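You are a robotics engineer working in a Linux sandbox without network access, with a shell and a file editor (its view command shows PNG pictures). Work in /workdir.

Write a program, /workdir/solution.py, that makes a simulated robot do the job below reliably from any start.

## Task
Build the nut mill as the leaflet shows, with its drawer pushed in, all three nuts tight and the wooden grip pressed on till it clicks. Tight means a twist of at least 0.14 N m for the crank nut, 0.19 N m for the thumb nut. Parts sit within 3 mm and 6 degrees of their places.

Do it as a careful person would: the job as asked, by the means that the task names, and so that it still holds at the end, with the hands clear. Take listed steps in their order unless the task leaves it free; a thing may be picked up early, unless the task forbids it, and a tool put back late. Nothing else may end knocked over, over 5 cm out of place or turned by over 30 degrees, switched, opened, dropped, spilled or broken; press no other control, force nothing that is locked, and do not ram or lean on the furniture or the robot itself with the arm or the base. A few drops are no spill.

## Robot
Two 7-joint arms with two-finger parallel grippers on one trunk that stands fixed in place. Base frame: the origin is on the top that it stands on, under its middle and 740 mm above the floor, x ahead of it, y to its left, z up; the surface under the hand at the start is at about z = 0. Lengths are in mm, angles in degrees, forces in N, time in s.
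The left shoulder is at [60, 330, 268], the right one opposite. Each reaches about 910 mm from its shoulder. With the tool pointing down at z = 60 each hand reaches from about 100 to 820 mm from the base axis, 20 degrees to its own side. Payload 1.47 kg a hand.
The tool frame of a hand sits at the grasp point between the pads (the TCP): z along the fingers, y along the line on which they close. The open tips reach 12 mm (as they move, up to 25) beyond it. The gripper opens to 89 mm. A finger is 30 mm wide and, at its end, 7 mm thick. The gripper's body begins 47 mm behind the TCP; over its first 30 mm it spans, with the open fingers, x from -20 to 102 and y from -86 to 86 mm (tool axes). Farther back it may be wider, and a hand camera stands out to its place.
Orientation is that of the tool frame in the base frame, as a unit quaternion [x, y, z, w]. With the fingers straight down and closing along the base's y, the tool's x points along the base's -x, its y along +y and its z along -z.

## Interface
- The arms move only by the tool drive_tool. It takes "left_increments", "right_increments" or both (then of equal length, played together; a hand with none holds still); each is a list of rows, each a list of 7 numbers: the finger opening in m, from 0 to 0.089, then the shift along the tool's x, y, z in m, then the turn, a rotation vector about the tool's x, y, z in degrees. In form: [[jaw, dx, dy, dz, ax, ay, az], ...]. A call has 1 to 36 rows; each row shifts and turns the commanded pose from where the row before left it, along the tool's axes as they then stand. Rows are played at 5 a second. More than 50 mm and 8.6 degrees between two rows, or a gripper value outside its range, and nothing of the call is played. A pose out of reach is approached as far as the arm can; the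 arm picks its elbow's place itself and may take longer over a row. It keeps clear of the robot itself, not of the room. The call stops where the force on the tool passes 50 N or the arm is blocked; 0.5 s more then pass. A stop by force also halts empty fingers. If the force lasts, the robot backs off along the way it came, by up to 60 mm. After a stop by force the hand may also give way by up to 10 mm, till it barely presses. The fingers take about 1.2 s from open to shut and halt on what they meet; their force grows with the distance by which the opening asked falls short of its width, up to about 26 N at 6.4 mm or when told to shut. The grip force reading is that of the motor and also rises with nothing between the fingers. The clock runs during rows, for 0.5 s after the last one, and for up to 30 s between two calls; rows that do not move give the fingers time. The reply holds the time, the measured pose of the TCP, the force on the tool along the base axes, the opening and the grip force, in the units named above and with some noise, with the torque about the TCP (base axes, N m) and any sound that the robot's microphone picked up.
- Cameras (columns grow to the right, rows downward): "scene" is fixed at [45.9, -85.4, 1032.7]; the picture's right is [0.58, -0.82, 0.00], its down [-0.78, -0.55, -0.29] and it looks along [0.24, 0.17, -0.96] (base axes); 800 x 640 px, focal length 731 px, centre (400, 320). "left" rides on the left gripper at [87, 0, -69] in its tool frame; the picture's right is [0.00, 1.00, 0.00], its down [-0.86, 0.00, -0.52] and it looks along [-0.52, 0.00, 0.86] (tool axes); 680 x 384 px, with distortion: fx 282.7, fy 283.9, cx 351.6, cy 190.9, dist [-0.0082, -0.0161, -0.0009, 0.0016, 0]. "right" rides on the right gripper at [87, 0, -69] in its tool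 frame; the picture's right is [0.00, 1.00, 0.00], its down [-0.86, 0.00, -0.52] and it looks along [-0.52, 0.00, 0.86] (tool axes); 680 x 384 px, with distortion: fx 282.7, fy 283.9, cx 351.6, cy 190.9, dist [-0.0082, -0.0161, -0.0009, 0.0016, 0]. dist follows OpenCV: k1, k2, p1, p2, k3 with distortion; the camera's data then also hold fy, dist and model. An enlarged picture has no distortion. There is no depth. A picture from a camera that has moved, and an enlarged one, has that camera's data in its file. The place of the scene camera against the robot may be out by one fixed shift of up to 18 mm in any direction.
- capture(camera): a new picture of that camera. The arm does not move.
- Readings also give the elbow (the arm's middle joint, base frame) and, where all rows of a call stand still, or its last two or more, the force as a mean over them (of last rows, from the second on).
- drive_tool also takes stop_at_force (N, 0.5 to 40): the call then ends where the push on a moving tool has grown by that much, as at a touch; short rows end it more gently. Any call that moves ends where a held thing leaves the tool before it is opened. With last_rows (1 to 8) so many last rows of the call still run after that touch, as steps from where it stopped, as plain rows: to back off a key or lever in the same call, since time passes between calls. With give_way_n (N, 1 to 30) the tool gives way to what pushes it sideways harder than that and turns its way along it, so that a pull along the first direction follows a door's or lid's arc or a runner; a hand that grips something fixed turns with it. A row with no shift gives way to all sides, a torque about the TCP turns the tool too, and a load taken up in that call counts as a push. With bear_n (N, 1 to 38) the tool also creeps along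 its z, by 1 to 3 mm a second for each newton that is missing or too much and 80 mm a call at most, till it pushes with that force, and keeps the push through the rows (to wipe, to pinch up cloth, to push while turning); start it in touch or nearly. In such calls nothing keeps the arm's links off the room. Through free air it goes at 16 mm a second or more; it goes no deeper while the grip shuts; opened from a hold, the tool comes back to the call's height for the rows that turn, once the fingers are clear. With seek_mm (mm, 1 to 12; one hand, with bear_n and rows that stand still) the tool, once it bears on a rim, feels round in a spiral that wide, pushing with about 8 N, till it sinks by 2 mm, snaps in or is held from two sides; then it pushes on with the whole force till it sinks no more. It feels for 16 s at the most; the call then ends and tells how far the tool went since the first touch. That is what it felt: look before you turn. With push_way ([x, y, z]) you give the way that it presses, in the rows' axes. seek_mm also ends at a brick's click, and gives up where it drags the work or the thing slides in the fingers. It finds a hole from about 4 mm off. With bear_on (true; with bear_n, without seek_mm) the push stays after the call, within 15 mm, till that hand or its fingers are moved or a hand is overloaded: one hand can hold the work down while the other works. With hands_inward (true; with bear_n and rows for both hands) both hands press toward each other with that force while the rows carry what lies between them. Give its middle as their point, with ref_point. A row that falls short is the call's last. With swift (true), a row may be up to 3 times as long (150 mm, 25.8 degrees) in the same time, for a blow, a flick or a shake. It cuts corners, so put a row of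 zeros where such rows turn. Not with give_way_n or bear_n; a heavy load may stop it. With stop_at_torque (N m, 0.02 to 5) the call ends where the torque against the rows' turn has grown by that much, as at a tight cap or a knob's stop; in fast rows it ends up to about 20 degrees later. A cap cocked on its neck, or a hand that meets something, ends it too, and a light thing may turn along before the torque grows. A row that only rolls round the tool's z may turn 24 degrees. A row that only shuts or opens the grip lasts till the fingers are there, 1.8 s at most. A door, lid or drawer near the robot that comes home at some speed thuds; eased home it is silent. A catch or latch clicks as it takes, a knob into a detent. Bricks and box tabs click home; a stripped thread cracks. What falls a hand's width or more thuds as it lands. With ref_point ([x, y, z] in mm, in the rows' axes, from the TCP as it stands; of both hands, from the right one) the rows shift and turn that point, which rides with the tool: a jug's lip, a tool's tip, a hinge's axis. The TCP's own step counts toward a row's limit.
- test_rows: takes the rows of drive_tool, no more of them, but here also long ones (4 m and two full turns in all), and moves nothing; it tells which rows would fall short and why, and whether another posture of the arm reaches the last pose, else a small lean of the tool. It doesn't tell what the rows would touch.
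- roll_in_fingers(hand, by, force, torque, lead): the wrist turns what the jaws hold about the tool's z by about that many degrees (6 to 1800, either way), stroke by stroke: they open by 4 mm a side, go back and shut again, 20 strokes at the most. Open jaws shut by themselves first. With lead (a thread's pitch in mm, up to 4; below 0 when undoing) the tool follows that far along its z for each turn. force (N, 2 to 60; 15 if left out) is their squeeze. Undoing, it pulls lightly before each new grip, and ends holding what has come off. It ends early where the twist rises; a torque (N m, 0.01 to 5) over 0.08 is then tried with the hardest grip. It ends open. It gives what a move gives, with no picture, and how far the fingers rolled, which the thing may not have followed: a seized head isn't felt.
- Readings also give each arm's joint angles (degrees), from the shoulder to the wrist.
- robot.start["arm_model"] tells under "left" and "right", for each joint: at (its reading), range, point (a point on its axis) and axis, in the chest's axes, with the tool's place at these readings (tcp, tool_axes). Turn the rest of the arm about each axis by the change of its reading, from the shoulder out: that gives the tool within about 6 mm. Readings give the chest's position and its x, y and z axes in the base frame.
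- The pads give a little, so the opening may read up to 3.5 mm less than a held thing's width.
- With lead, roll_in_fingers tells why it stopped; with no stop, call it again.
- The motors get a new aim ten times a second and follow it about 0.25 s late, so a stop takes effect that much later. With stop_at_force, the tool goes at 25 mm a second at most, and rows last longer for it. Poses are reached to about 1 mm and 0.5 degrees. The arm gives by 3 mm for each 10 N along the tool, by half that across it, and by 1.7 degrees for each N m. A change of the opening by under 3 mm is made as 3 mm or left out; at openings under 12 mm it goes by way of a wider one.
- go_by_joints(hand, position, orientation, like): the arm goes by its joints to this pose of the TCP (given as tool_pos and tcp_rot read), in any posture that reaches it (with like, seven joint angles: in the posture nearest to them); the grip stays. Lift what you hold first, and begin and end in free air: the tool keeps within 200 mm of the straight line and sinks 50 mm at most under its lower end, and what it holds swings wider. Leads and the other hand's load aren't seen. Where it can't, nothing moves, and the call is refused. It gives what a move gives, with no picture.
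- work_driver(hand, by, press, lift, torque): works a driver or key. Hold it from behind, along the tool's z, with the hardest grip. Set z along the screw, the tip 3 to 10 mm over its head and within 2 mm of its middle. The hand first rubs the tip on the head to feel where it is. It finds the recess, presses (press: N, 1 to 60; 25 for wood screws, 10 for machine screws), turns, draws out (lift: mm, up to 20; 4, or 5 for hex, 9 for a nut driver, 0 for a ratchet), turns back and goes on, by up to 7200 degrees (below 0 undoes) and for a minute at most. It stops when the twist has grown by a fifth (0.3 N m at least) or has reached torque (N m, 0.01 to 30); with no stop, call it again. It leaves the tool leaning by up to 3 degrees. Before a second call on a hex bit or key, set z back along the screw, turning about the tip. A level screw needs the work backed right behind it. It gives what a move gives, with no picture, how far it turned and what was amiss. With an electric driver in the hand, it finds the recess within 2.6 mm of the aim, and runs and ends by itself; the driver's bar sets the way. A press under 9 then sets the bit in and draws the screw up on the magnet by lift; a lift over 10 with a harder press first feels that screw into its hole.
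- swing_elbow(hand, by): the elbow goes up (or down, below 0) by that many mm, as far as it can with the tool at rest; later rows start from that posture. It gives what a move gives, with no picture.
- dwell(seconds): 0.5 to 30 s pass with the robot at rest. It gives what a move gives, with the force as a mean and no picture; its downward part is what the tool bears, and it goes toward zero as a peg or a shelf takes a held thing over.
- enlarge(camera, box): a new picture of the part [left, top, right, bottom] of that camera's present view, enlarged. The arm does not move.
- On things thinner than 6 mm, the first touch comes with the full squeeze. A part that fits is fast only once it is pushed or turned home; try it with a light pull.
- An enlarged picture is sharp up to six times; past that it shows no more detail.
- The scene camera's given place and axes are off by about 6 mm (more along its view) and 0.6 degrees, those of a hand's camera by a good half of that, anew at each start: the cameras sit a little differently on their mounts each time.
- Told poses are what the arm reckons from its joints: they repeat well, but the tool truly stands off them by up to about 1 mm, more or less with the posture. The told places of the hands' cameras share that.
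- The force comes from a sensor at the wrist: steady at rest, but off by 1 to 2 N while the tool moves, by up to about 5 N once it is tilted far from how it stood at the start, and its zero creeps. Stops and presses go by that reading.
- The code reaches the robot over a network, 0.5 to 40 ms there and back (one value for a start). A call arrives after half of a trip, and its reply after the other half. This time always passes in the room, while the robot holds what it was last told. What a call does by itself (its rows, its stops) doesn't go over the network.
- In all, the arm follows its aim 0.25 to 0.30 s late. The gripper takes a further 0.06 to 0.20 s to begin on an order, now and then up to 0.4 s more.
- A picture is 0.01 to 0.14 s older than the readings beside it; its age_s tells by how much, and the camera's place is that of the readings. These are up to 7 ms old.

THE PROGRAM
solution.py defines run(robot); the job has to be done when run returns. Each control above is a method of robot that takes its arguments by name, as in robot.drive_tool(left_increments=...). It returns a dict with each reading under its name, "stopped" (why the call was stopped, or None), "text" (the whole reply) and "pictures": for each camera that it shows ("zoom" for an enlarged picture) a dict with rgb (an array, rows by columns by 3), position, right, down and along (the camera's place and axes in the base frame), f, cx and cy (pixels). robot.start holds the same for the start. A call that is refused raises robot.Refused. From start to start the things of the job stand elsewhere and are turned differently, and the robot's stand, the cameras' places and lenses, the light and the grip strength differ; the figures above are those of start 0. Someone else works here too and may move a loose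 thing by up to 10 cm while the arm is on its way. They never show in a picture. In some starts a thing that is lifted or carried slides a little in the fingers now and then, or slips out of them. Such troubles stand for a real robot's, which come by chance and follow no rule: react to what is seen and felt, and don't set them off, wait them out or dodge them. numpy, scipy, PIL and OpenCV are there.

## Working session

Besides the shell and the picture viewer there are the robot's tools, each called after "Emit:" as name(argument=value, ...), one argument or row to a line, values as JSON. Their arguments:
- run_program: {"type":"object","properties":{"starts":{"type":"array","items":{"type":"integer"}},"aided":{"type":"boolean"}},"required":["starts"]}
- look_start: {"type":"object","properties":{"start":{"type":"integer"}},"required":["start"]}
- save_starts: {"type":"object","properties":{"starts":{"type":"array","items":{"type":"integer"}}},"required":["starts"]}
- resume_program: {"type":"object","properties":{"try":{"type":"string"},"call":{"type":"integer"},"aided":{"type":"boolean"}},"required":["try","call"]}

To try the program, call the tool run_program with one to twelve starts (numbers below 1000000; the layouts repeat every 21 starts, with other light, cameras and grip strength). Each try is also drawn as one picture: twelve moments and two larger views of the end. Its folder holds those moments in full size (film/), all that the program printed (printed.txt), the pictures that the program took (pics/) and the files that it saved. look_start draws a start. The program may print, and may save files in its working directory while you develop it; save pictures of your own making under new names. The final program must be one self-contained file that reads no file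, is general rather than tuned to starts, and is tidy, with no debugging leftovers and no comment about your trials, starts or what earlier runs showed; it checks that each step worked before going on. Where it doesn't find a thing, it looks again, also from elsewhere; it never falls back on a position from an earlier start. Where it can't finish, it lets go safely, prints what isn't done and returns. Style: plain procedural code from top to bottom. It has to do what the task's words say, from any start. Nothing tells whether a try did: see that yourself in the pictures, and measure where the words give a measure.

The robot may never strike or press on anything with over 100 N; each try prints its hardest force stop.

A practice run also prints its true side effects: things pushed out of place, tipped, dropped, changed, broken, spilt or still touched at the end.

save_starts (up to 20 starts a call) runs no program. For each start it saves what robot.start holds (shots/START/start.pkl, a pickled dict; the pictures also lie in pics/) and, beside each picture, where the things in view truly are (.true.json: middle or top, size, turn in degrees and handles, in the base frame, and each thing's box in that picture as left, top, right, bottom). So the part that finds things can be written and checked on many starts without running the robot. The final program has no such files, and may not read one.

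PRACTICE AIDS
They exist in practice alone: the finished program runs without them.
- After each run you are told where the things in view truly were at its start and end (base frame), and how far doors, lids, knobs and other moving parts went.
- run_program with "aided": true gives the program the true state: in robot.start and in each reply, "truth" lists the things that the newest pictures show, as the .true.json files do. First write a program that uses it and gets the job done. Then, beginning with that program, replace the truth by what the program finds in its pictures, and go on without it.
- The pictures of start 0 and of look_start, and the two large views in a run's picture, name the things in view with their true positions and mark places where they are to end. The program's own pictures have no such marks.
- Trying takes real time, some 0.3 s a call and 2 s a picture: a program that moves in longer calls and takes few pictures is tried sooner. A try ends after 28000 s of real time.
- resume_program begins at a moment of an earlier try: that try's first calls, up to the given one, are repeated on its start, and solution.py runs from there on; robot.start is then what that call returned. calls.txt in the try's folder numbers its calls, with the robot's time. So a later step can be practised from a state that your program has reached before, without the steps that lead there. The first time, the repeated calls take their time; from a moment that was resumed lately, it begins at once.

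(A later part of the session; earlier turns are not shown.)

```bash
cd /workdir; cat src/30_fitting.py src/35_colours.py src/50_looking.py
```

```text
# ---------------------------------------------------------------------------------------------
# Fitting shapes to pictures
# ---------------------------------------------------------------------------------------------

def project(view, points):
    """Pixels and depths of points."""
    q = (np.asarray(points, float) - view['pose'][:3, 3]) @ view['pose'][:3, :3]
    depth = np.maximum(q[..., 2], 1e-3)
    return view['centre'] + view['f'] * q[..., :2] / depth[..., None], depth


def onto_level(view, pixels, z=0):
    """Where the rays of pixels meet the level z."""
    flat = (np.asarray(pixels, float) - view['centre']) / view['f']
    rays = np.concatenate([flat, np.ones_like(flat[..., :1])], -1) @ view['pose'][:3, :3].T
    eye = view['pose'][:3, 3]
    return eye + rays * (z - eye[2]) / np.minimum(rays[..., 2:], -1e-3)


def in_picture(view, pixels, border=2):
    size = np.array(view['rgb'].shape[1::-1])
    return ((pixels >= border) & (pixels <= size - 1 - border)).all(-1)


def sample(image, pixels):
    """Image values at an array (rows by columns by 2) of pixels."""
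    grid = np.ascontiguousarray(pixels, np.float32)
    return cv2.remap(image, grid, None, cv2.INTER_LINEAR, borderMode=cv2.BORDER_REPLICATE)


def cropped(view, points):
    """The part of the view that holds the points."""
    pixels, size = project(view, points)[0], np.array(view['rgb'].shape[1::-1])
    (x0, y0), (x1, y1) = (pixels.min(0) - 12).clip(0, size - 9).astype(int), (pixels.max(0) + 12).clip(9, size).astype(int)
    return dict(view, rgb=view['rgb'][y0:y1, x0:x1], centre=view['centre'] - (x0, y0), slopes={}, colours=None)


def slopes(view, blur):
    """The picture's colour gradient as a tensor (xx, xy, yy), in contrast per edge."""
    blur = 2 ** (round(2 * np.log2(max(blur, 1))) / 2)
    if blur not in view['slopes']:
        tone = cv2.GaussianBlur(np.sqrt(view['rgb'] / view['light'] + 0.01).astype(np.float32), (0, 0), blur)
        tone = 2.5 * tone - 1.5 * tone.mean(2, keepdims=True)
        gx, gy = (cv2.Scharr(tone, -1, *d) * np.float32(2.5 * blur / 32) for d in ((1, 0), (0, 1)))
        view['slopes'][blur] = np.dstack([(gx * gx).mean(2), (gx * gy).mean(2), (gy * gy).mean(2)])
    return view['slopes'][blur]


def edge_strength(view, pixels, normals, blur):
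    """Contrast across edges, from 0 to 1; pixels has a row for each normal."""
    xx, xy, yy = np.moveaxis(sample(slopes(view, blur), pixels), -1, 0)
    nx, ny = normals[:, :1], normals[:, 1:]
    across = (xx * nx * nx + 2 * xy * nx * ny + yy * ny * ny).clip(0)
    return (np.sqrt(across) - 1.5 * np.sqrt((xx + yy - across).clip(0))).clip(0)


def visible_edges(form, pose, view, others=()):
    """The shape's edge points that the view shows, with their pixels, normals and depths."""
    eye = view['pose'][:3, 3]
    members = [(form, pose)] + [(part, pose @ seat) for part, seat in form.get('fitted', ())]
    edges = [(np.vstack([part['edges'], *outlines(part, carry(inverse(at), eye))]), at) for part, at in members]
    points = np.vstack([carry(at, some[:, :3]) for some, at in edges])
    tangents = np.vstack([some[:, 3:] @ at[:3, :3].T for some, at in edges])
    pixels, depth = project(view, points)
    along = (project(view, points + 0.1 * tangents)[0] - pixels) * depth[:, None] / view['f']
    length = np.linalg.norm(along, axis=1)
    keep = in_picture(view, pixels, 4) & (length > 0.02) & (depth > 20)
    keep[keep] = ~hidden(points[keep], eye, [*members, *others])
    keep[keep] = ~hidden(points[keep], eye, view['screens'], -1.5)
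    return points[keep], pixels[keep], along[keep, ::-1] * [1, -1] / length[keep, None], depth[keep]


def edge_misses(form, pose, view, span, others=()):
    """For each edge point: itself, the way in space across it, the picture's offset, a weight, a pixel's size."""
    points, pixels, normals, depth = visible_edges(form, pose, view, others)
    if len(points) < 3:
        return np.zeros((0, 3)), np.zeros((0, 3)), *np.zeros((3, 0))
    scale = view['f'] / depth
    span = max(span, 2 / np.median(scale))
    steps = np.linspace(-1.5 * span, 1.5 * span, 37)
    probes = pixels[:, None] + steps[:, None] * (normals * scale[:, None])[:, None]
    strength = edge_strength(view, probes, normals, span * np.median(scale) / 8)
    left, mid, right = strength[:, :-2], strength[:, 1:-1], strength[:, 2:]
    worth = ((mid > left) & (mid >= right)) * mid / (mid + 0.06) * np.exp(-(steps[1:-1] / span) ** 2)
    pick = np.arange(len(points)), worth.argmax(1)
    bend = np.minimum(left[pick] - 2 * mid[pick] + right[pick], -1e-9)
    offset = steps[1:-1][pick[1]] + (steps[1] - steps[0]) * ((left[pick] - right[pick]) / (2 * bend)).clip(-1, 1)
    slant = (normals * (pixels - view['centre'])).sum(1) / view['f']
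    weight = (worth[pick] > 0) * mid[pick] ** 2 / (mid[pick] ** 2 + 0.03 ** 2)
    return points, np.c_[normals, -slant] @ view['pose'][:3, :3].T, offset, weight, 1 / scale


def fit(form, pose, views, play, spans=(2, 1, 0.6, 0.4, 0.3), others=()):
    """Draws the shape onto the pictures' edges.

    play tells how far it may shift along and turn about the base's axes (six standard deviations).
    Gives the pose and the share of its edges that the pictures bear out.
    """
    play, moved, match = np.maximum(play, 1e-4), np.zeros(6), 0.0
    for span in spans:
        points, ways, offset, weight, pixel = map(np.concatenate, zip(*(
            edge_misses(form, pose, view, span, others) for view in views)))
        if len(points) < 12:
            return pose, 0.0
        rates = np.c_[ways, np.radians(np.cross(points - pose[:3, 3], ways))]
        step, miss = robust_step(rates, offset, weight, max(span, np.median(pixel)), play, moved)
        moved += step
        pose = pose_at(pose[:3, 3] + step[:3], spin(step[3:]) @ pose[:3, :3])
        match = np.mean(weight * np.exp(-(miss / np.hypot(0.3, 0.7 * pixel)) ** 2))
    return pose, match


def robust_step(rates, offset, weight, span, play, moved):
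    """Least squares that discounts stray edges and leans on the play; gives the step and what is left."""
    step = np.zeros(len(play))
    for width in (span, span / 2, span / 3, span / 3):
        trust = weight / (1 + ((offset - rates @ step) / width) ** 2) ** 2 * 300 / len(offset)
        step = np.linalg.solve(rates.T @ (trust[:, None] * rates) + np.diag(play ** -2.0),
                               rates.T @ (trust * offset) - moved / play ** 2)
    return step, offset - rates @ step


def sweep(form, poses, views, shifts, grain, others=()):
    """The best of the poses, each tried at all the shifts (about grain apart), and its score."""
    best, found = -1.0, poses[0]
    for pose in poses:
        total, count = np.zeros(len(shifts)), 8
        for view in views:
            points, _, normals, depth = visible_edges(form, pose, view, others)
            if len(points) > 8:
                some = slice(None, None, len(points) // 200 + 1)
                pixels = project(view, points[some, None] + shifts)[0]
                strength = edge_strength(view, pixels, normals[some], 0.6 * grain * view['f'] / np.median(depth))
                total += (strength / (strength + 0.06) * in_picture(view, pixels)).sum(0)
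                count += len(pixels)
        if total.max() / count > best:
            best, found = total.max() / count, shifted(pose, shifts[total.argmax()])
    return found, best


def level_grid(reach, grain):
    steps = np.arange(-round(reach / grain), round(reach / grain) + 1) * grain
    return np.array([(x, y, 0) for x in steps for y in steps if np.hypot(x, y) <= reach + grain / 2], float)


# ---------------------------------------------------------------------------------------------
# Colours
# ---------------------------------------------------------------------------------------------

TABLE, PALE, GREEN, RED, WOOD, BRASS, DARK = range(7)
TABLE_RGB = np.array([0.65, 0.82, 0.97])
# Red and blue over green, as logarithms, for all colours but the last.
HUES = np.array([(-0.22, 0.16), (0, 0), (-0.4, -0.17), (0.8, -0.05), (0.3, -0.35), (0.15, -0.8)], np.float32)
COLOURS_OF = {'body': [GREEN], 'drawer': [WOOD], 'ring': [DARK], 'shaft': [DARK, PALE], 'hopper': [BRASS], 'spacer': [DARK],
              'bar': [GREEN], 'thumb nut': [BRASS], 'bush': [PALE], 'collar': [PALE], 'crank': [RED], 'crank nut': [DARK],
              'grip': [WOOD], 'board': [WOOD]}


def light_in(rgb):
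    """What white looks like in a picture, told from the blue table in it."""
    tones = np.log(cv2.blur(rgb, (5, 5))[::4, ::4].reshape(-1, 3) + 1.0)
    tones = tones[tones[:, 1] > 3.4]
    hues = tones - tones[:, 1:2]
    table = hues[:, 2] > np.percentile(hues[:, 2], 88)
    for _ in range(4):
        table = np.linalg.norm(hues - np.median(hues[table], 0), axis=1) < 0.08
    return (np.exp(np.median(tones[table], 0)) / TABLE_RGB).astype(np.float32)


def colours(view):
    """The colour of each pixel."""
    if view.get('colours') is None:
        red, green, blue = np.moveaxis(np.log(cv2.GaussianBlur(view['rgb'] / view['light'], (0, 0), 0.7) + 0.03), -1, 0)
        nearest = np.argmin([(red - green - u) ** 2 + (blue - green - v) ** 2 for u, v in HUES], 0)
        dark = (green < -0.85) & (nearest <= PALE) | (green < -2.3)
        view['colours'] = np.where(dark, DARK, nearest).astype(np.uint8)
    return view['colours']


def silhouette(view, things, margin=0):
    """The pixels that the (shape, pose) pairs cover, grown by a margin."""
    mask = np.zeros(view['rgb'].shape[:2], np.uint8)
    for form, pose in things:
        for solid in form['solids']:
            if 'outer' in solid:
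                points = np.vstack([rim(r + margin, z + dz, *solid['axis'])[::3, :3]
                                    for r, z in solid['outer'] for dz in (-margin, margin)])
                points = carry(pose, points)
            else:
                points = corners(solid, pose, margin)
            pixels, depth = project(view, points)
            if (depth > 5).sum() > 2:
                cv2.fillConvexPoly(mask, cv2.convexHull(pixels[depth > 5].round().astype(np.int32)), 1)
    return mask > 0


def pick_out(view, image, points, outside):
    """The image's pixels at the points; those that the view misses get the outside value."""
    pixels, depth = project(view, points)
    inside = in_picture(view, pixels, 0) & (depth > 20)
    columns, rows = np.moveaxis(np.where(inside[..., None], pixels + 0.5, 0).astype(int), -1, 0)
    return np.where(inside, image[rows, columns], outside)
# ---------------------------------------------------------------------------------------------
# Looking with the hands' cameras
# ---------------------------------------------------------------------------------------------

LEVEL_PLAY = np.array([1, 1, 0, 0, 0, 1.0])


def camera_axes(picture):
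    return Rotation.from_matrix(np.array([picture[key] for key in ('right', 'down', 'along')]).T).as_matrix()


def camera_of(work, hand, pose):
    """The hand's camera with the tool at that pose, as a view."""
    picture = work['robot'].start['pictures'][hand]
    return {'pose': pose @ work['mount'][hand] @ work['lens'][hand], 'f': picture['f'], 'rgb': picture['rgb'],
            'centre': np.array([picture['cx'], picture['cy']])}


def enlarged(work, hand, box):
    """A part of the hand camera's picture, as a view."""
    pose = tool_pose(work, hand)
    picture = call(work, 'enlarge', camera=hand, box=[int(value) for value in box])['pictures']['zoom']
    stand = pose_at(pose[:3, 3], camera_axes(picture))
    fingers = shape(finger_blocks(opening_of(work, hand)))
    return {'rgb': picture['rgb'], 'f': picture['f'], 'centre': np.array([picture['cx'], picture['cy']]) - 0.5,
            'hand': hand, 'stand': stand, 'pose': stand @ work['lens'][hand], 'slopes': {},
            'light': work['light'][hand], 'screens': [(fingers, pose)]}


def look(work, hand, points):
    """A view from the hand's camera, enlarged to the points."""
    camera = camera_of(work, hand, tool_pose(work, hand))
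    size = np.array(camera['rgb'].shape[1::-1])
    pixels = project(camera, points)[0].clip(0, size)
    share = np.clip(((np.ptp(pixels, axis=0) + 12) / size).max(), 1 / 6, 1)
    corner = np.clip((pixels.min(0) + pixels.max(0) - share * size) / 2, 0, size * (1 - share))
    return enlarged(work, hand, (*corner, *corner + share * size))


def lens_matrix(view):
    return np.array([[view['f'], 0, view['centre'][0]], [0, view['f'], view['centre'][1]], [0, 0, 1]])


def joined(whole, quarters):
    """The whole view at twice its size, with the enlarged quarters laid over it."""
    view = dict(whole, f=2 * whole['f'], centre=2 * whole['centre'] + 0.5, rgb=cv2.resize(whole['rgb'], None, fx=2, fy=2))
    for quarter in quarters:
        warp = lens_matrix(view) @ view['pose'][:3, :3].T @ quarter['pose'][:3, :3] @ np.linalg.inv(lens_matrix(quarter))
        cv2.warpPerspective(quarter['rgb'], warp, view['rgb'].shape[1::-1], view['rgb'], borderMode=cv2.BORDER_TRANSPARENT)
    return view


def look_wide(work, hand):
    """All that the hand's camera shows, in detail."""
    height, width = work['robot'].start['pictures'][hand]['rgb'].shape[:2]
    boxes = np.array([(x, y, x + 0.54, y + 0.54) for y in (0, 0.46) for x in (0, 0.46)]) * (width, height, width, height)
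    return joined(enlarged(work, hand, (0, 0, width, height)), [enlarged(work, hand, box) for box in boxes])


def find_near(form, pose, views, reach, swing=0, others=(), play=LEVEL_PLAY):
    """Fits a shape that is at most reach and swing (about the vertical) from the pose."""
    poses = [pose_at(pose[:3, 3], spin((0, 0, yaw)) @ pose[:3, :3]) for yaw in spread(-swing, swing, 2.5)]
    grain = max(0.5, reach / 10)
    pose = sweep(form, poses, views, level_grid(reach, grain), grain, others)[0]
    return fit(form, pose, views, play * 2, (2 * grain, 1, 0.6, 0.4, 0.3), others)


def calibrate(work, hand, names, views):
    """Finds how the camera sits on the hand, from views of some things from several sides."""
    views, marks, weights = [view for view in views if view['hand'] == hand], [], []
    for number, name in enumerate(names):
        form, rough, others = form_of(work, name), pose_of(work, name), neighbours(work, name)
        for view in views:
            view = cropped(view, corners(form, rough, 15))
            if len(visible_edges(form, rough, view, others)[0]) > len(form['edges']) / 5:
                pose, match = find_near(form, rough, [view], 18, 2.5, others, np.array([2, 2, 2, 0.3, 0.3, 2]))
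                points, ways, offset, weight, pixel = edge_misses(form, pose, view, 0.4, others)
                sights = points + ways * offset[:, None] - view['pose'][:3, 3]
                planes = ways - sights * ((ways * sights).sum(1) / (sights * sights).sum(1))[:, None]
                marks.append((number, view['stand'], carry(inverse(pose), points), planes @ view['pose'][:3, :3]))
                weights.append(weight * (match > 0.2) / np.hypot(0.7, pixel) ** 2)
    if len(marks) < 3:
        return False

    def guess(x):
        poses = [pose_of(work, name) for name in names]
        return (work['lens'][hand] @ pose_at(x[:3], spin(x[3:6])),
                [shifted(pose, (dx, dy, 0)) @ turned((0, 0, yaw)) for pose, (dx, dy, yaw) in zip(poses, x[6:].reshape(-1, 3))])

    def misses(x):
        lens, poses = guess(x)
        return np.concatenate([(carry(inverse(stand @ lens) @ poses[number], points) * planes).sum(1)
                               for number, stand, points, planes in marks])

    play = np.array([3, 3, 3, 0.15, 0.15, 0.15] + [0.3 + 10 * work['things'][name]['doubt'] for name in names for _ in range(3)])
    x = np.zeros(len(play))
    for span in (24, 10, 4, 1.5, 0.8):
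        rates = np.array([misses(x) - misses(x + 0.01 * way) for way in np.eye(len(x))]).T / 0.01
        x += robust_step(rates, misses(x), np.concatenate(weights), span, play, x)[0]
    work['lens'][hand], poses = guess(x)
    for name, pose in zip(names, poses):
        note_pose(work, name, pose)
    for view in views:
        view['pose'] = view['stand'] @ work['lens'][hand]
    return True


def measure(work, hand, name, reach, swing=0):
    """Looks at a standing thing from where the hand is and corrects its pose; tells whether it is there."""
    kind, form, rough, others = kind_of(name), form_of(work, name), pose_of(work, name), neighbours(work, name)
    views = [look(work, hand, corners(form, rough, reach + 10))]
    swing *= kind not in ROUND or tilt_of(rough) % 179 > 30
    play = np.array([1, 1, 1, 2, 2, 2]) if name == 'crank' else LEVEL_PLAY * (1, 1, 1, 1, 1, swing > 0)
    offers = []
    for start in [rough, half_turned(kind, rough)] if name == 'drawer' and not built(work, name) else [rough]:
        pose, match = find_near(form, start, views, reach, swing, others, play)
        offers.append((match * (built(work, name) or colour_match(kind, pose, views)), pose))
    score, pose = best_of(offers)
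    log('   measure', name, P(pose), 'moved', (pose - rough)[:3, 3], '%.1f' % wrap(yaw_of(pose) - yaw_of(rough)), 'score', ['%.2f' % o[0] for o in offers])
    if score > 0.16:
        note_pose(work, name, pose)
    return score > 0.16


def expect(work, hand, name, reach=5, swing=0):
    if not measure(work, hand, name, reach, swing):
        if name in PARTS and not built(work, name):
            del work['things'][name]
        raise RuntimeError(f'the {name} is not where it was')


def note_held(work, hand, name):
    """Notes where the part sits between the fingers that have just shut on it, and how it looks there."""
    form, tool, pose = shape_of(name), tool_pose(work, hand), pose_of(work, name)
    view = look(work, hand, corners(form, pose, 12))
    pose, match = fit(form, pose, [view], np.array([0.4, 0.4, 0.2, 0.3, 0.3, 0.7]))
    log('   held', name, tool[:3, :3].T @ (pose - pose_of(work, name))[:3, 3], '%.2f' % match)
    points, ways, offset, weight, _ = edge_misses(form, pose, view, 0.6)
    points = points + ways * (offset / (ways * ways).sum(1))[:, None]
    tangents = np.cross(ways, points - view['pose'][:3, 3])
    edges = np.c_[carry(inverse(pose), points), tangents / np.linalg.norm(tangents, axis=1)[:, None] @ pose[:3, :3]]
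    work['things'][name].update({'in hand': inverse(tool) @ pose, 'looks': dict(form, solids=[], edges=edges[weight > 0.4])})


def has_slid(work, hand, name):
    """Tells whether the part has moved between the fingers, and notes where it is then."""
    forms, rough, tool = (work['things'][name]['looks'], shape_of(name)), pose_of(work, name), tool_pose(work, hand)
    views = [look(work, hand, corners(forms[0], rough, 12))]
    pads = tool @ pose_at((0, 0, finger_reach(opening_of(work, hand)) - 7))
    slips = [pads @ turned((0, angle, 0)) @ inverse(pads) @ rough for angle in range(-15, 16, 3)]
    offers = [fit(forms[0], rough, views, np.full(6, 0.4), (0.8, 0.5, 0.3))[0]]
    for form in forms:
        for reach in (5, 10):
            pose = sweep(form, slips, views, level_grid(reach, 0.7)[:, (0, 2, 1)] @ tool[:3, :3].T, 0.7)[0]
            offers.append(fit(form, pose, views, np.full(6, 2.0), (1, 0.6, 0.4, 0.3))[0])

    def way(pose):
        return np.linalg.norm(corners(forms[0], pose) - corners(forms[0], rough), axis=1).mean()

    def worth(pose):
        return sum(fit(form, pose, views, np.full(6, 0.03), (0.3,))[1] for form in forms) - 0.16 * (way(pose) > 1) - way(pose) / 50

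    pose = max(offers, key=worth)
    log('   slid?', name, tool[:3, :3].T @ (middle_of(forms[0], pose) - middle_of(forms[0], rough)), tool[:3, :3].T @ spin_of(pose[:3, :3] @ rough[:3, :3].T), ['%.2f' % worth(p) for p in offers], truth_of(work, name))
    if way(pose) > 1:
        work['things'][name]['in hand'] = inverse(tool) @ pose
    return way(pose) > 1
```

```bash
cd /workdir; python dev/vw.py 045_start118 2 760 821:crank:grip 844:crank:grip 854:crank:grip 856:crank:grip 858:crank:grip 1154:crank:grip; cat src/43_things.py; grep -n "'crank'\|'grip'" src/25_parts.py
```

```text
# ---------------------------------------------------------------------------------------------
# What is known of the things: each stands at a pose, sits on another, or is in a hand
# ---------------------------------------------------------------------------------------------

def pose_of(work, name):
    thing = work['things'][name]
    if 'hand' in thing:
        return tool_pose(work, thing['hand']) @ thing['in hand']
    return pose_of(work, thing['on']) @ thing['seat'] if 'on' in thing else thing['pose']


def note_pose(work, name, pose, doubt=0):
    parent = work['things'].get(name, {}).get('on')
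    place = {'on': parent, 'seat': inverse(pose_of(work, parent)) @ pose} if parent else {'pose': pose}
    work['things'][name] = dict(place, doubt=doubt)


def riders(work, name):
    return [other for other, thing in work['things'].items() if thing.get('on') == name]


def built(work, name):
    return name in riders(work, 'body')


def loose_parts(work):
    return [name for name in PARTS if 'pose' in work['things'].get(name, {})]


def held_by(work, hand):
    return next((name for name, thing in work['things'].items() if thing.get('hand') == hand), None)


def hold_on(work, name):
    """The pose of the tool in the axes of the part that it holds."""
    return inverse(work['things'][name]['in hand'])


def form_of(work, name):
    """A thing's shape, together with the parts that sit on it."""
    return dict(shape_of(name), fitted=[(shape_of(other), work['things'][other]['seat']) for other in riders(work, name)])


def things_near(work, place, name):
    """The shapes and poses of the things that may hide some of the named one at that place."""
    return [(shape_of(other), pose_of(work, other)) for other in work['things'] if other not in (name, *riders(work, name))
            and distance_to(shape_of(other), carry(inverse(pose_of(work, other)), [place]))[0] < 130]


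def neighbours(work, name):
    return things_near(work, pose_of(work, name)[:3, 3], name)


def obstacles(work, leave_out=()):
    """Points (x, y, z, doubt) on everything that stands on the table."""
    points = [work['clutter']]
    for name, thing in work['things'].items():
        if name not in leave_out and 'hand' not in thing:
            skin = carry(pose_of(work, name), surface(shape_of(name)))
            points.append(np.c_[skin, np.full(len(skin), thing['doubt'])])
    return np.vstack(points)
8:         'bush', 'collar', 'crank', 'crank nut', 'grip')
9:ROUND = ('ring', 'hopper', 'spacer', 'thumb nut', 'bush', 'collar', 'crank nut', 'grip')
128:    'crank': crank_shape(), 'crank nut': nut_shape(11, 7, 3.3), 'grip': grip_shape(), 'board': board_shape(),
```

View /workdir/dev/m.png

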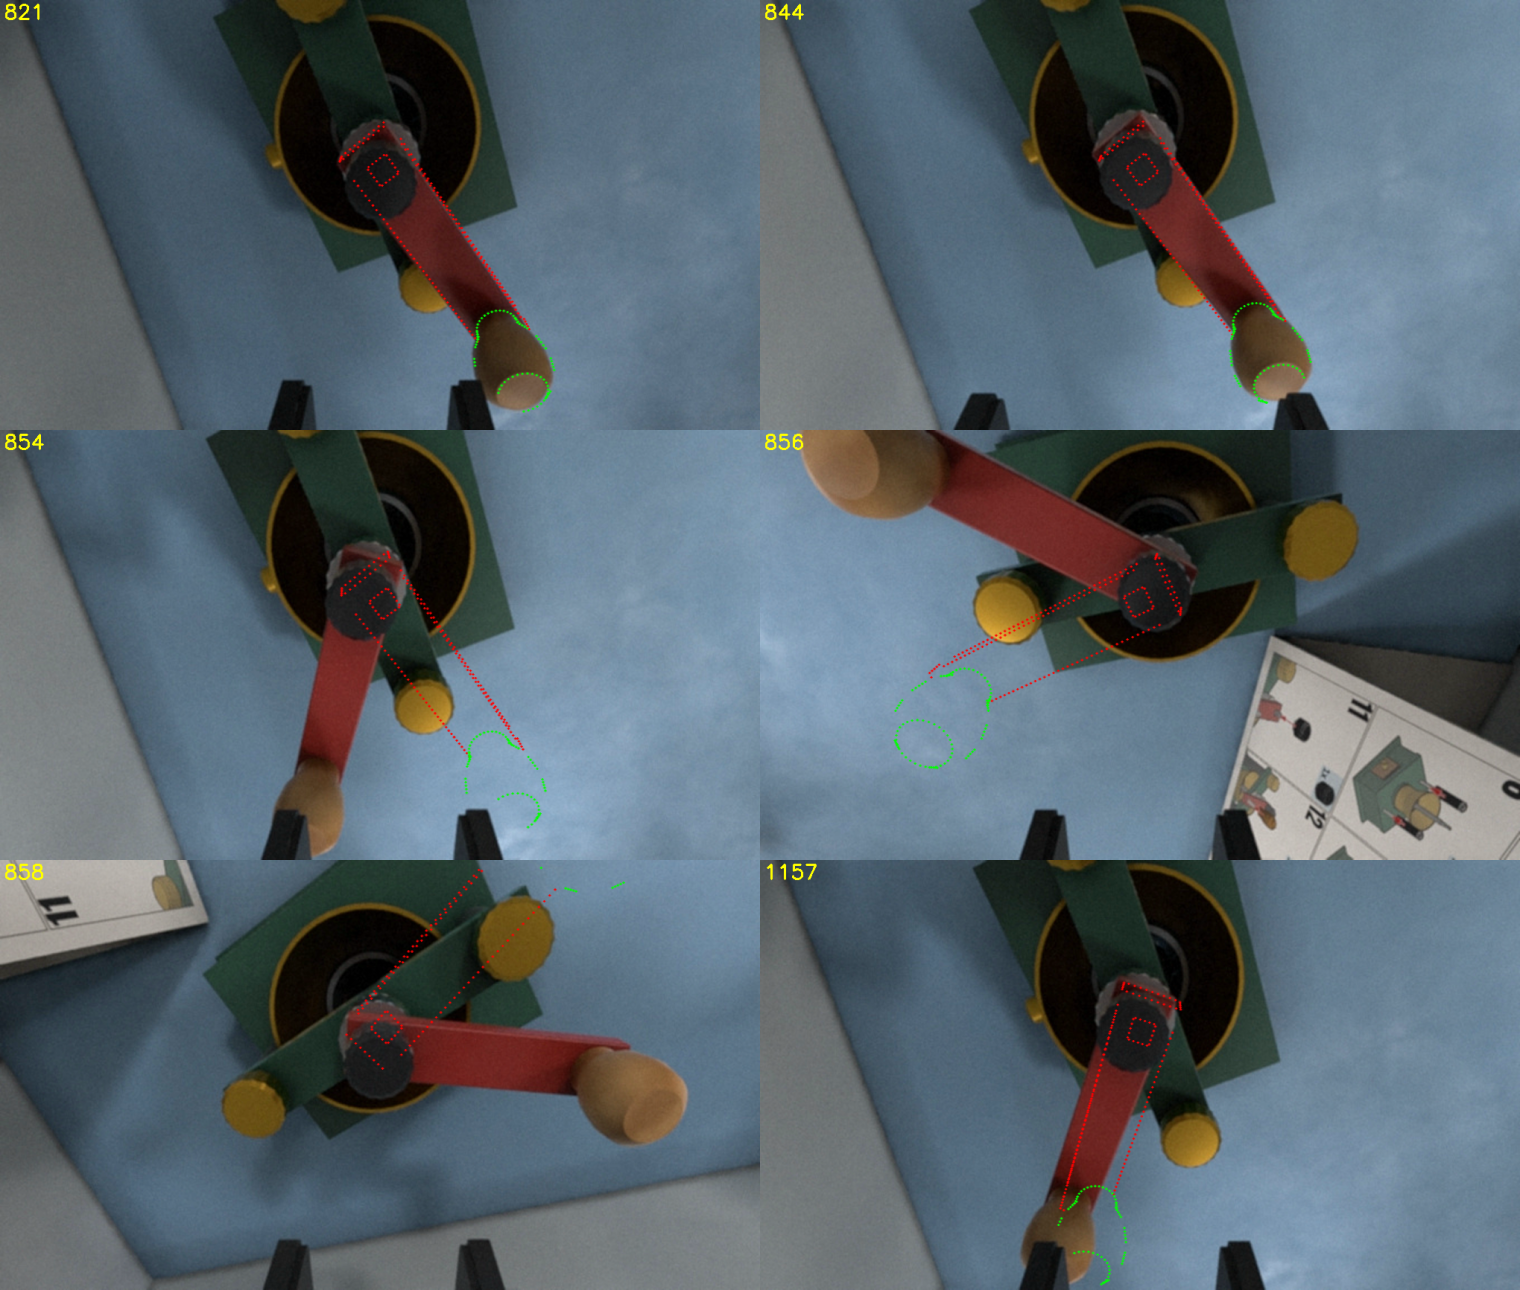

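```bash
cd /workdir; grep -A34 "MISHAP Trace" runs/045_start123/log.txt | tail -22 | cut -c1-170; echo ----; grep -A40 "STEP point_crank" runs/045_start117/log.txt | cut -c1-150 | head -40; cat src/60_handling.py
```

```text
  File "solution.py", line 2087, in move_aside
    if take(work, hand, name, holds, partial(releases, name)):
       ~~~~^^^^^^^^^^^^^^^^^^^^^^^^^^^^^^^^^^^^^^^^^^^^^^^^^^
  File "solution.py", line 1973, in take
    expect(work, hand, name, 7, 7.5)
    ~~~~~~^^^^^^^^^^^^^^^^^^^^^^^^^^
  File "solution.py", line 1221, in expect
    if not measure(work, hand, name, reach, swing):
           ~~~~~~~^^^^^^^^^^^^^^^^^^^^^^^^^^^^^^^^
  File "solution.py", line 1214, in measure
    log('   measure', name, P(pose), 'moved', (pose - rough)[:3, 3], '%.1f' % wrap(yaw_of(pose) - yaw_of(rough)), 'score', ['%.2f' % o[0] for o in offers])
                                               ~~~~~^~~~~~~
TypeError: unsupported operand type(s) for -: 'NoneType' and 'float'

CHECKPOINT mishap833 call 833
STEP make_safe 833 MB 340
STEP survey 834 MB 340
   still there body 0.36 1.0408869903903366
   still there board 0.53 0.3451492495686172
   still there collar 0.00 0.2021252758020798
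   still there crank 0.39 0.9171189534507344
   still there crank nut 0.48 0.6560992374918297
----
STEP point_crank 937 MB 341
   crank [435.7 409.  158. ] y-131.6 t0.1 0.40
#945 turned -88 t1596 [377.3 457.8 214.4] h15 F [-1.2, -1.4, 0.1] op 25.1 cpu170
   crank [435.7 410.5 158. ] y8.6 t6.0 0.30
   crank [438.7 410.5 158. ] y144.5 t6.0 0.29
#956 turned -4 t1615 [380.5 459.6 214.6] h15 F [-0.1, -2.3, -0.1] op 25.1 cpu173
   crank [438.6 413.4 158. ] y147.2 t6.0 0.46
#965 turned -7 t1627 [380.6 462.2 213.8] h15 F [-0.2, -2.5, -1.7] op 25.1 cpu175
   crank [437.  414.8 158.1] y143.4 t0.0 0.38
#974 turned -3 t1640 [378.3 463.  213.1] h30 F [0.4, -3.0, -3.4] op 26.1 cpu178
   crank [437.1 413.4 158. ] y140.9 t0.1 0.46
MISHAP the crank does not stay where it is turned to
CHECKPOINT mishap978 call 978
STEP make_safe 978 MB 341
STEP survey 978 MB 341
   still there body 0.29 0.042013275017483684
   still there board 0.48 0.300330173834186
STEP point_crank 1059 MB 341
   crank [437.1 413.4 158. ] y141.1 t0.1 0.54
CHECKPOINT step16 call 1061
STEP make_safe 1061 MB 341
STEP park 1061 MB 341
STEP park 1062 MB 341
# ---------------------------------------------------------------------------------------------
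# Taking and setting down
# ---------------------------------------------------------------------------------------------

# How an upright part is held: the spots, the height of the finger tips there, its width between
# the pads, and the headings of the tool in the part's axes.
ANY_WAY = tuple(range(0, 360, 15))
MIDDLE = ((0, 0),)
HOLDS = {
    'drawer': (((0, -18.5),), 14, 54, (90, 270)),
    'ring': (MIDDLE, 10.5, 48, ANY_WAY),
    'shaft': (MIDDLE, 72, 10, ANY_WAY),
    'hopper': (MIDDLE, 37, 84.5, ANY_WAY),
    'spacer': (MIDDLE, 46, 20, ANY_WAY),
    'bar': (MIDDLE, 1.5, 24, (0, 180)),
    'thumb nut': (MIDDLE, 4, 26, ANY_WAY),
    'bush': (MIDDLE, 2, 24, ANY_WAY),
    'collar': (MIDDLE, 3, 28, ANY_WAY),
    'crank': (((28, 0), (42, 0), (56, 0)), 2, 20, (0, 180)),
    'crank nut': (MIDDLE, 4, 22, ANY_WAY),
    'grip': (MIDDLE, 19, 26, ANY_WAY),
}
# Further holds, which only serve to move a part: the crank's pin and the drawer's rear half.
SPARE_HOLDS = {'crank': (((CRANK_THROW, 0),), 14, 8, (60, 90, 120, 240, 270, 300)), 'drawer': (((0, 10), (0, 36)), 14, 54, (90, 270))}
# The x, y and z of the spots inside a part that the pads may cover, however it lies.
WAISTS = {
    'drawer': ((-16, 0, 16), (-18, 10, 38), (10, 27)), 'bar': ((-35, 0, 35), (-5, 5), (5,)), 'crank': ((20, 38, 53), (-4, 4), (5,)),
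    **{kind: ((0,), (0,), heights) for kind, heights in {
        'ring': (6, 12, 18), 'shaft': (55, 75, 92), 'hopper': (6, 50), 'spacer': (10, 30, 50), 'thumb nut': (7, 13),
        'bush': (5,), 'collar': (5, 10), 'crank nut': (7, 13), 'grip': (25,)}.items()}}
# Every way up that a part can be, by tilt and bearing, as the rotation that turns it so.
WAYS_UP = Rotation.from_euler('zy', [(-turn, -tilt) for tilt in range(0, 181, 5) for turn in range(0, 360, 5)], degrees=True).as_matrix()
# These can be built in from how they lie.
LIE_READY = ('grip', 'shaft')
PITCHES = (0, 15, -15, 30, -30, -37, 45, 60)
# The hopper is held aslant, so that the shaft passes beside the palm.
BUILD_PITCH = {'hopper': 35}


def span_of(name, hold, half=17):
    """The least and the greatest y of the part beside fingers that are twice half wide, for a pose of the tool in the part's axes."""
    x, y, z = carry(inverse(hold), surface(shape_of(name))).T
    beside = y[(np.abs(x) < half) & (z < 26)]
    return beside.min(initial=0), beside.max(initial=0)


def gape_for(name, hold):
    """The opening in which the fingers go round the part."""
    return np.clip(2 * np.abs(span_of(name, hold)).max() + 9, 17, WIDEST)


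def holding_pose(spot, width, heading, pitch, shy=0):
    """The tool's pose with its lowest finger corner level with the spot, and its pads above it or shy of it."""
    axes, tip = tool_axes(heading, pitch), finger_reach(width)
    pad = axes @ (-8 * np.clip(pitch / 30, -1, 1), 0, tip - 6) + spin((0, 0, heading)) @ (shy * np.sign(pitch), 0, 0)
    corner = axes @ (-15.5 * np.sign(pitch), 0, tip)
    return pose_at(np.subtract(spot, (pad[0], pad[1], corner[2])), axes)


def upright_holds(name, pitch):
    """Tool poses, in the part's axes, that hold it as it stands."""
    spots, tips, width, headings = HOLDS[kind_of(name)]
    return [holding_pose((*spot, tips), width, heading, pitch) for spot in spots for heading in headings]


def holds_on(work, name, pitches, makeshift=False):
    """Tool poses, in the part's axes, that hold it if it rests ready: the usual ones, or makeshifts for a tight spot."""
    pose, form, kind = pose_of(work, name), shape_of(name), kind_of(name)
    spots, tips, width, headings = SPARE_HOLDS.get(kind, HOLDS[kind]) if makeshift else HOLDS[kind]
    if tilt_of(pose) < 30:
        spots = [(x, y, min(tips, 1.5) if makeshift and tips < 5 else tips) for x, y in spots]
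        pose, turn, floor = np.eye(4), 0, 0
    elif tilt_of(pose) < 125 and kind in LIE_READY:
        spots, headings = carry(pose, [(0, 0, min(tips + more, form['high'][2] - 3)) for more in (6, 12)]) - 9 * UP, (0, 180)
        turn, floor = bearing(pose[:3, 2]), carry(pose, surface(form))[:, 2].min() + 1.5
        if makeshift and kind == 'grip':
            spots, headings = [middle_of(form, pose) - 9 * UP], (90, 270)
    else:
        return []
    return [inverse(pose) @ holding_pose((x, y, max(floor, z)), width, turn + heading, pitch, shy)
            for pitch, (x, y, z), heading in product(pitches, spots, headings)
            for shy in ((0, 6, 12) if makeshift and abs(pitch) > 20 else (0,))]


def settling(name):
    """For each way up: how low the part reaches, how roughly it settles, and whether it ends upright (0), lying (1) or over (2)."""
    form, ups = shape_of(name), WAYS_UP[:, 2]
    if 'settling' not in form:
        grid = np.stack(np.meshgrid(*map(spread, form['low'], form['high'], (1.7, 1.7, 1.7))), -1).reshape(-1, 3)
        lows = np.array([(surface(form) @ up).min() for up in ups])
        heights = ups @ grid[buried(form, grid, 0)].mean(0) - lows
        nearby = [np.flatnonzero(ups @ up > np.cos(np.radians(11))) for up in ups]
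        rests = np.array([ways[heights[ways].argmin()] for ways in nearby])
        for _ in range(6):
            rests = rests[rests]
        ends = np.digitize(-np.abs(ups[rests, 2]) if kind_of(name) in TWO_FACED else -ups[rests, 2], (-0.8, 0.8))
        falls = heights - heights[rests] + np.degrees(np.arccos((ups * ups[rests]).sum(1).clip(max=1))) / 8
        form['settling'] = lows, np.where([np.ptp(ends[ways]) for ways in nearby], 1e3, falls), ends
    return form['settling']


def releases(name, hold):
    """Ways (cost, rotation, height) to let go of a part that is held so, for the hand to stay off the table; the best first."""
    (lows, falls, ends), ups, gape = settling(name), WAYS_UP[:, 2], gape_for(name, hold)
    hand = np.vstack([corners(solid, hold) for solid in hand_shape(gape)['solids'] + finger_blocks(gape - 9)[:2]])
    heights = (lows + 0.8 - (ups @ hand.T).min(1)).clip(0)
    _, rolls, leans = np.degrees(np.arccos((-ups @ hold[:3, :3]).clip(-1, 1))).T
    costs = 50 * ends + falls + heights + (leans / 25) ** 2 + ((rolls - 90) / 20) ** 2 + 4 * ((ups[:, 2] < 1) | (heights > 3))
    best = {np.argmin(costs + 1e3 * (leans > most)) for most in (82, 62, 47, 32)}
    return [(costs[i], WAYS_UP[i], heights[i]) for i in sorted(best, key=costs.__getitem__) if falls[i] + heights[i] < 35]


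def release_cost(name, hold):
    return min((cost for cost, _, _ in releases(name, hold)), default=np.inf)


def fallen_holds(work, name):
    """Lists of holds on a part that lies anyhow; those come first from which it can best be stood up."""
    pose, skin, spots = pose_of(work, name), surface(shape_of(name)), list(product(*WAISTS[kind_of(name)]))
    up, turned_part, options = pose[2, :3], kind_of(name) in (*ROUND, 'shaft'), []
    ways = [units(np.cross(UP, up + (1e-6, 0, 0))), UP] if turned_part else np.eye(3)
    for across, spot in product([side * way for way in ways for side in (-1, 1) if abs(way @ up) < 0.55], spots):
        down = units(across * (across @ up) - up)
        level = np.c_[np.cross(across, down), across, down]
        low, high = span_of(name, pose_at(spot - 20 * down, level), 5)
        width = high - low
        for pitch, aside, depth in product(PITCHES, (0, -9, 9) if turned_part else (0,), (5, 9, 14)):
            hold = pose_at(spot, level @ spin((0, pitch, 0))) @ pose_at((aside, (low + high) / 2, depth - finger_reach(width)))
            if gape_for(name, hold) - 10.5 < width < 86 and extent(hand_shape(width), pose @ hold)[0][2] > 1 and \
                    distance_to(hand_shape(width + 9), carry(inverse(hold), skin)).min() > 1.5:
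                options.append((release_cost(name, hold) + (pitch / 35) ** 2 + abs(aside) / 6 + (14 - depth) / 4, hold))
    holds = [hold for _, hold in ranked(options, lambda option: option[0])]
    yaws = ANY_WAY if turned_part and abs(up[2]) > 0.85 else (0,)
    for first, last in ((0, 6), (6, 20), (20, 60), (60, len(holds))):
        group = [turned((0, 0, yaw)) @ hold for hold in holds[first:last] for yaw in yaws]
        yield group[::len(group) // 300 * 6 + 1]
    # As a last resort the fingers come askew, and turn the part as they shut.
    pivot = pose_at(middle_of(shape_of(name), np.eye(4)))
    yield [pivot @ turned(yaw * up) @ inverse(pivot) @ hold for hold in holds[::len(holds) // 60 + 1] for yaw in (-20, 20, -40, 40)]


def holds_to_move(work, name):
    """Lists of holds in which the part can be moved, the best first."""
    usual = holds_on(work, name, PITCHES)
    yield [hold for hold in usual if release_cost(name, hold) < 50] if tilt_of(pose_of(work, name)) > 30 else []
    yield usual
    yield holds_on(work, name, PITCHES, makeshift=True)
    if tilt_of(pose_of(work, name)) > 5:
        yield from fallen_holds(work, name)


def approach(work, hand, name, holds, suits):
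    """Brings the open hand above the part, for the best of the holds that suits; gives that hold."""
    pose, cloud = pose_of(work, name), obstacles(work, [name])
    top = extent(shape_of(name), pose)[1][2]

    def height(hold):
        return top + 25 - extent(hand_shape(gape_for(name, hold)), pose @ hold)[0][2]

    def cost(hold):
        return awkwardness(work, hand, pose @ hold, gape_for(name, hold), cloud, height(hold)) + (180 - tilt_of(pose @ hold)) / 12

    for hold in islice(filter(suits, ranked(holds, cost)), 10):
        park(work, other_hand(hand))
        work['jaw'][hand] = gape_for(name, hold)
        if travel(work, hand, shifted(pose @ hold, height(hold) * UP), [pose @ hold]):
            return hold
    return None


def take(work, hand, name, holds, suits):
    """Picks the part up in one of the holds that suits, if the hand can."""
    for _ in range(3):
        hold, expected = approach(work, hand, name, holds, suits), pose_of(work, name)
        if hold is None:
            return False
        expect(work, hand, name, 7, 7.5)
        goal = pose_of(work, name) @ hold
        if angle_between(goal[:3, 0], (expected @ hold)[:3, 0]) < 20 and \
                fits(work, hand, goal, work['jaw'][hand], obstacles(work, [name])):
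            break
    else:
        return False
    up = units(UP - goal[:3, 1] * goal[2, 1])
    settle(work, hand, shifted(goal, (tool_pose(work, hand)[2, 3] - goal[2, 3] - 18) * up / up[2]), 0.5)
    short = push_to(work, hand, goal, 4)
    if short > 3:
        raise RuntimeError(f'something is in the way of the fingers at the {name}')
    settle(work, hand, shifted(goal, max(short, 0) * up), 0.4)
    work['things'][name] = {'hand': hand, 'in hand': inverse(tool_pose(work, hand)) @ pose_of(work, name), 'doubt': 0}
    work['things'][name]['in hand'][1, 3] = inverse(hold)[1, 3]
    set_jaw(work, hand, 0)
    show(work, hand, 'gripped ' + name)
    note_held(work, hand, name)
    foot = extent(shape_of(name), pose_of(work, name))[0][2]
    rise(work, hand, np.max(around(obstacles(work), pose_of(work, name)[:3, 3], 12)[:, 2] - foot + 8, initial=35))
    return True


def let_go(work, hand, name, pose):
    """Opens the fingers and lifts them clear of the part, which is to stay at that pose."""
    work['things'][name] = {'pose': pose, 'doubt': 2}
    set_jaw(work, hand, opening_of(work, hand) + 9)
    tips = extent(hand_shape(work['jaw'][hand]), tool_pose(work, hand))[0][2]
    rise(work, hand, max(extent(shape_of(name), pose)[1][2] + 25 - tips, 25))


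def gap_map(work, cloud):
    """The level distance from each cell of the table to the cloud or the table's bounds."""
    low, high = work['table']
    free = np.ones(((high - low) / CELL).astype(int) + 1, np.uint8)
    free[[0, -1]] = free[:, [0, -1]] = 0
    free[cell_of(work, cloud)] = 0
    return cv2.distanceTransform(free, cv2.DIST_L2, 5) * CELL


def cell_of(work, points):
    low, high = work['table']
    index = ((points[..., :2].clip(low, high - CELL / 2) - low) / CELL + 0.49).astype(int)
    return index[..., 0], index[..., 1]


def free_places(work, hand, name):
    """Places where the part may be left for the builder, the best first."""
    cloud = np.vstack([obstacles(work, [name]), work['kept free']])
    cells, form = level_cells(*work['table']), shape_of(name)
    room, tall = (gap_map(work, some)[cell_of(work, cells)] for some in (cloud, cloud[cloud[:, 2] > 100]))
    room -= np.linalg.norm((form['high'] - form['low'])[:2]) / 2
    reach = {arm: np.linalg.norm(cells[..., :2] - work['shoulder'][arm][:2], axis=-1) for arm in HANDS}
    cost = (np.linalg.norm(cells - pose_of(work, name)[:3, 3], axis=-1) / 10 + 2 * (40 - room).clip(0) + (110 - tall).clip(0)
            + (260 - np.minimum(*reach.values())).clip(0) + (np.maximum(reach[hand], reach[work['builder']]) - 560).clip(0) / 2
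            + (190 - cells[..., 0]).clip(0))
    cost[room < 14] = np.inf
    places = []
    while len(places) < 8 and np.isfinite(cost.min()):
        places.append(cells[np.unravel_index(cost.argmin(), cost.shape)])
        cost[np.linalg.norm(cells - places[-1], axis=-1) < 50] = np.inf
    return places


def let_settle(work, hand, name, pose):
    """Opens the fingers and draws them back from a part that has yet to settle; then looks how it lies."""
    del work['things'][name]
    set_jaw(work, hand, opening_of(work, hand) + 9)
    push_to(work, hand, tool_pose(work, hand) @ pose_at((0, 0, -30)), 5)
    rise(work, hand, 70)
    score, pose = examine(work, name, pose)
    if score < FAINT:
        raise RuntimeError(f'the {name} has not stayed where it was put')
    note_pose(work, name, pose, 1)


def go_to_set_down(work, hand, name, suits):
    """Carries the held part over a place where the builder can take it again; gives the pose to let it go in."""
    form, cloud, hold = shape_of(name), obstacles(work), hold_on(work, name)
    wanted = [other for other in upright_holds(name, BUILD_PITCH.get(name, 0))[::-1] if suits(other)]

    def cost(pose):
        easy = tilt_of(pose) > 1 or any(awkwardness(work, work['builder'], pose @ other, gape_for(name, other), cloud) < 3
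                                        for other in wanted)
        return awkwardness(work, hand, shifted(pose @ hold, 3 * UP), gape_for(name, hold), cloud, 40) + (0 if easy else 5)

    for (_, axes, height), place in product(releases(name, hold), free_places(work, hand, name)):
        for pose in ranked([resting(form, spin((0, 0, yaw)) @ axes, place + height * UP) for yaw in range(0, 360, 30)], cost)[:2]:
            if travel(work, hand, shifted(pose @ hold, 30 * UP), [pose @ hold]):
                return pose
    raise RuntimeError(f'there is no place to set the {name} down')


def set_down(work, hand, name, suits=lambda hold: True):
    """Leaves the held part on the table, upright if it can."""
    for _ in range(5):
        pose = go_to_set_down(work, hand, name, suits)
        if not has_slid(work, hand, name):
            short = push_to(work, hand, shifted(pose @ hold_on(work, name), -4 * UP), 3) - 4
            show(work, hand, 'set down %s short %.1f %s' % (name, short, P(pose)))
            if short < 5 and tilt_of(pose) < 1 and pose[2, 3] < 3:
                return let_go(work, hand, name, shifted(pose, -pose[2, 3] * UP))
            if short < 5:
                return let_settle(work, hand, name, pose)
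            work['clutter'] = np.vstack([work['clutter'], (*middle_of(shape_of(name), pose)[:2], short, 10)])
            rise(work, hand, 40)
    raise RuntimeError(f'the {name} does not get down to the table')


def move_aside(work, name, suits=lambda hold: True, waiting=()):
    """Moves a part to a free place, with either hand, and first its neighbours if they are in the way."""
    for _ in range(8):
        for holds in holds_to_move(work, name):
            for hand in (work['builder'], other_hand(work['builder'])):
                if take(work, hand, name, holds, partial(releases, name)):
                    return set_down(work, hand, name, suits)
        skin = carry(pose_of(work, name), surface(shape_of(name)))
        gaps = {other: distance_to(shape_of(other), carry(inverse(pose_of(work, other)), skin)).min()
                for other in loose_parts(work) if other not in (name, *waiting)}
        if min(gaps.values(), default=np.inf) < 50 and len(waiting) < 2:
            move_aside(work, min(gaps, key=gaps.get), waiting=(name, *waiting))
        else:
            # The heights of unknown things are upper bounds; the fingers feel their way where they are lowered.
            near = np.linalg.norm(work['clutter'][:, :2] - skin[:, :2].mean(0), axis=1) < 120
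            work['clutter'][near, 2] = work['clutter'][near, 2] / 2 - 6
    raise RuntimeError(f'no hand can take the {name}')


def fetch(work, name, suits):
    """Gets the part into the builder's hand, in a hold that suits."""
    for _ in range(7):
        if name not in work['things']:
            # It may lie hidden under a part that leans on it.
            for other in loose_parts(work):
                if 8 < tilt_of(pose_of(work, other)) < 30:
                    move_aside(work, other)
            raise RuntimeError(f'the {name} is not to be seen')
        if held_by(work, work['builder']) == name:
            return
        pitches = (BUILD_PITCH.get(name, 0),) if tilt_of(pose_of(work, name)) < 30 else (-30, -15, 0, 45)
        if take(work, work['builder'], name, holds_on(work, name, pitches), suits):
            return
        move_aside(work, name, suits)
    raise RuntimeError(f'the {name} cannot be taken as it has to be held')
```

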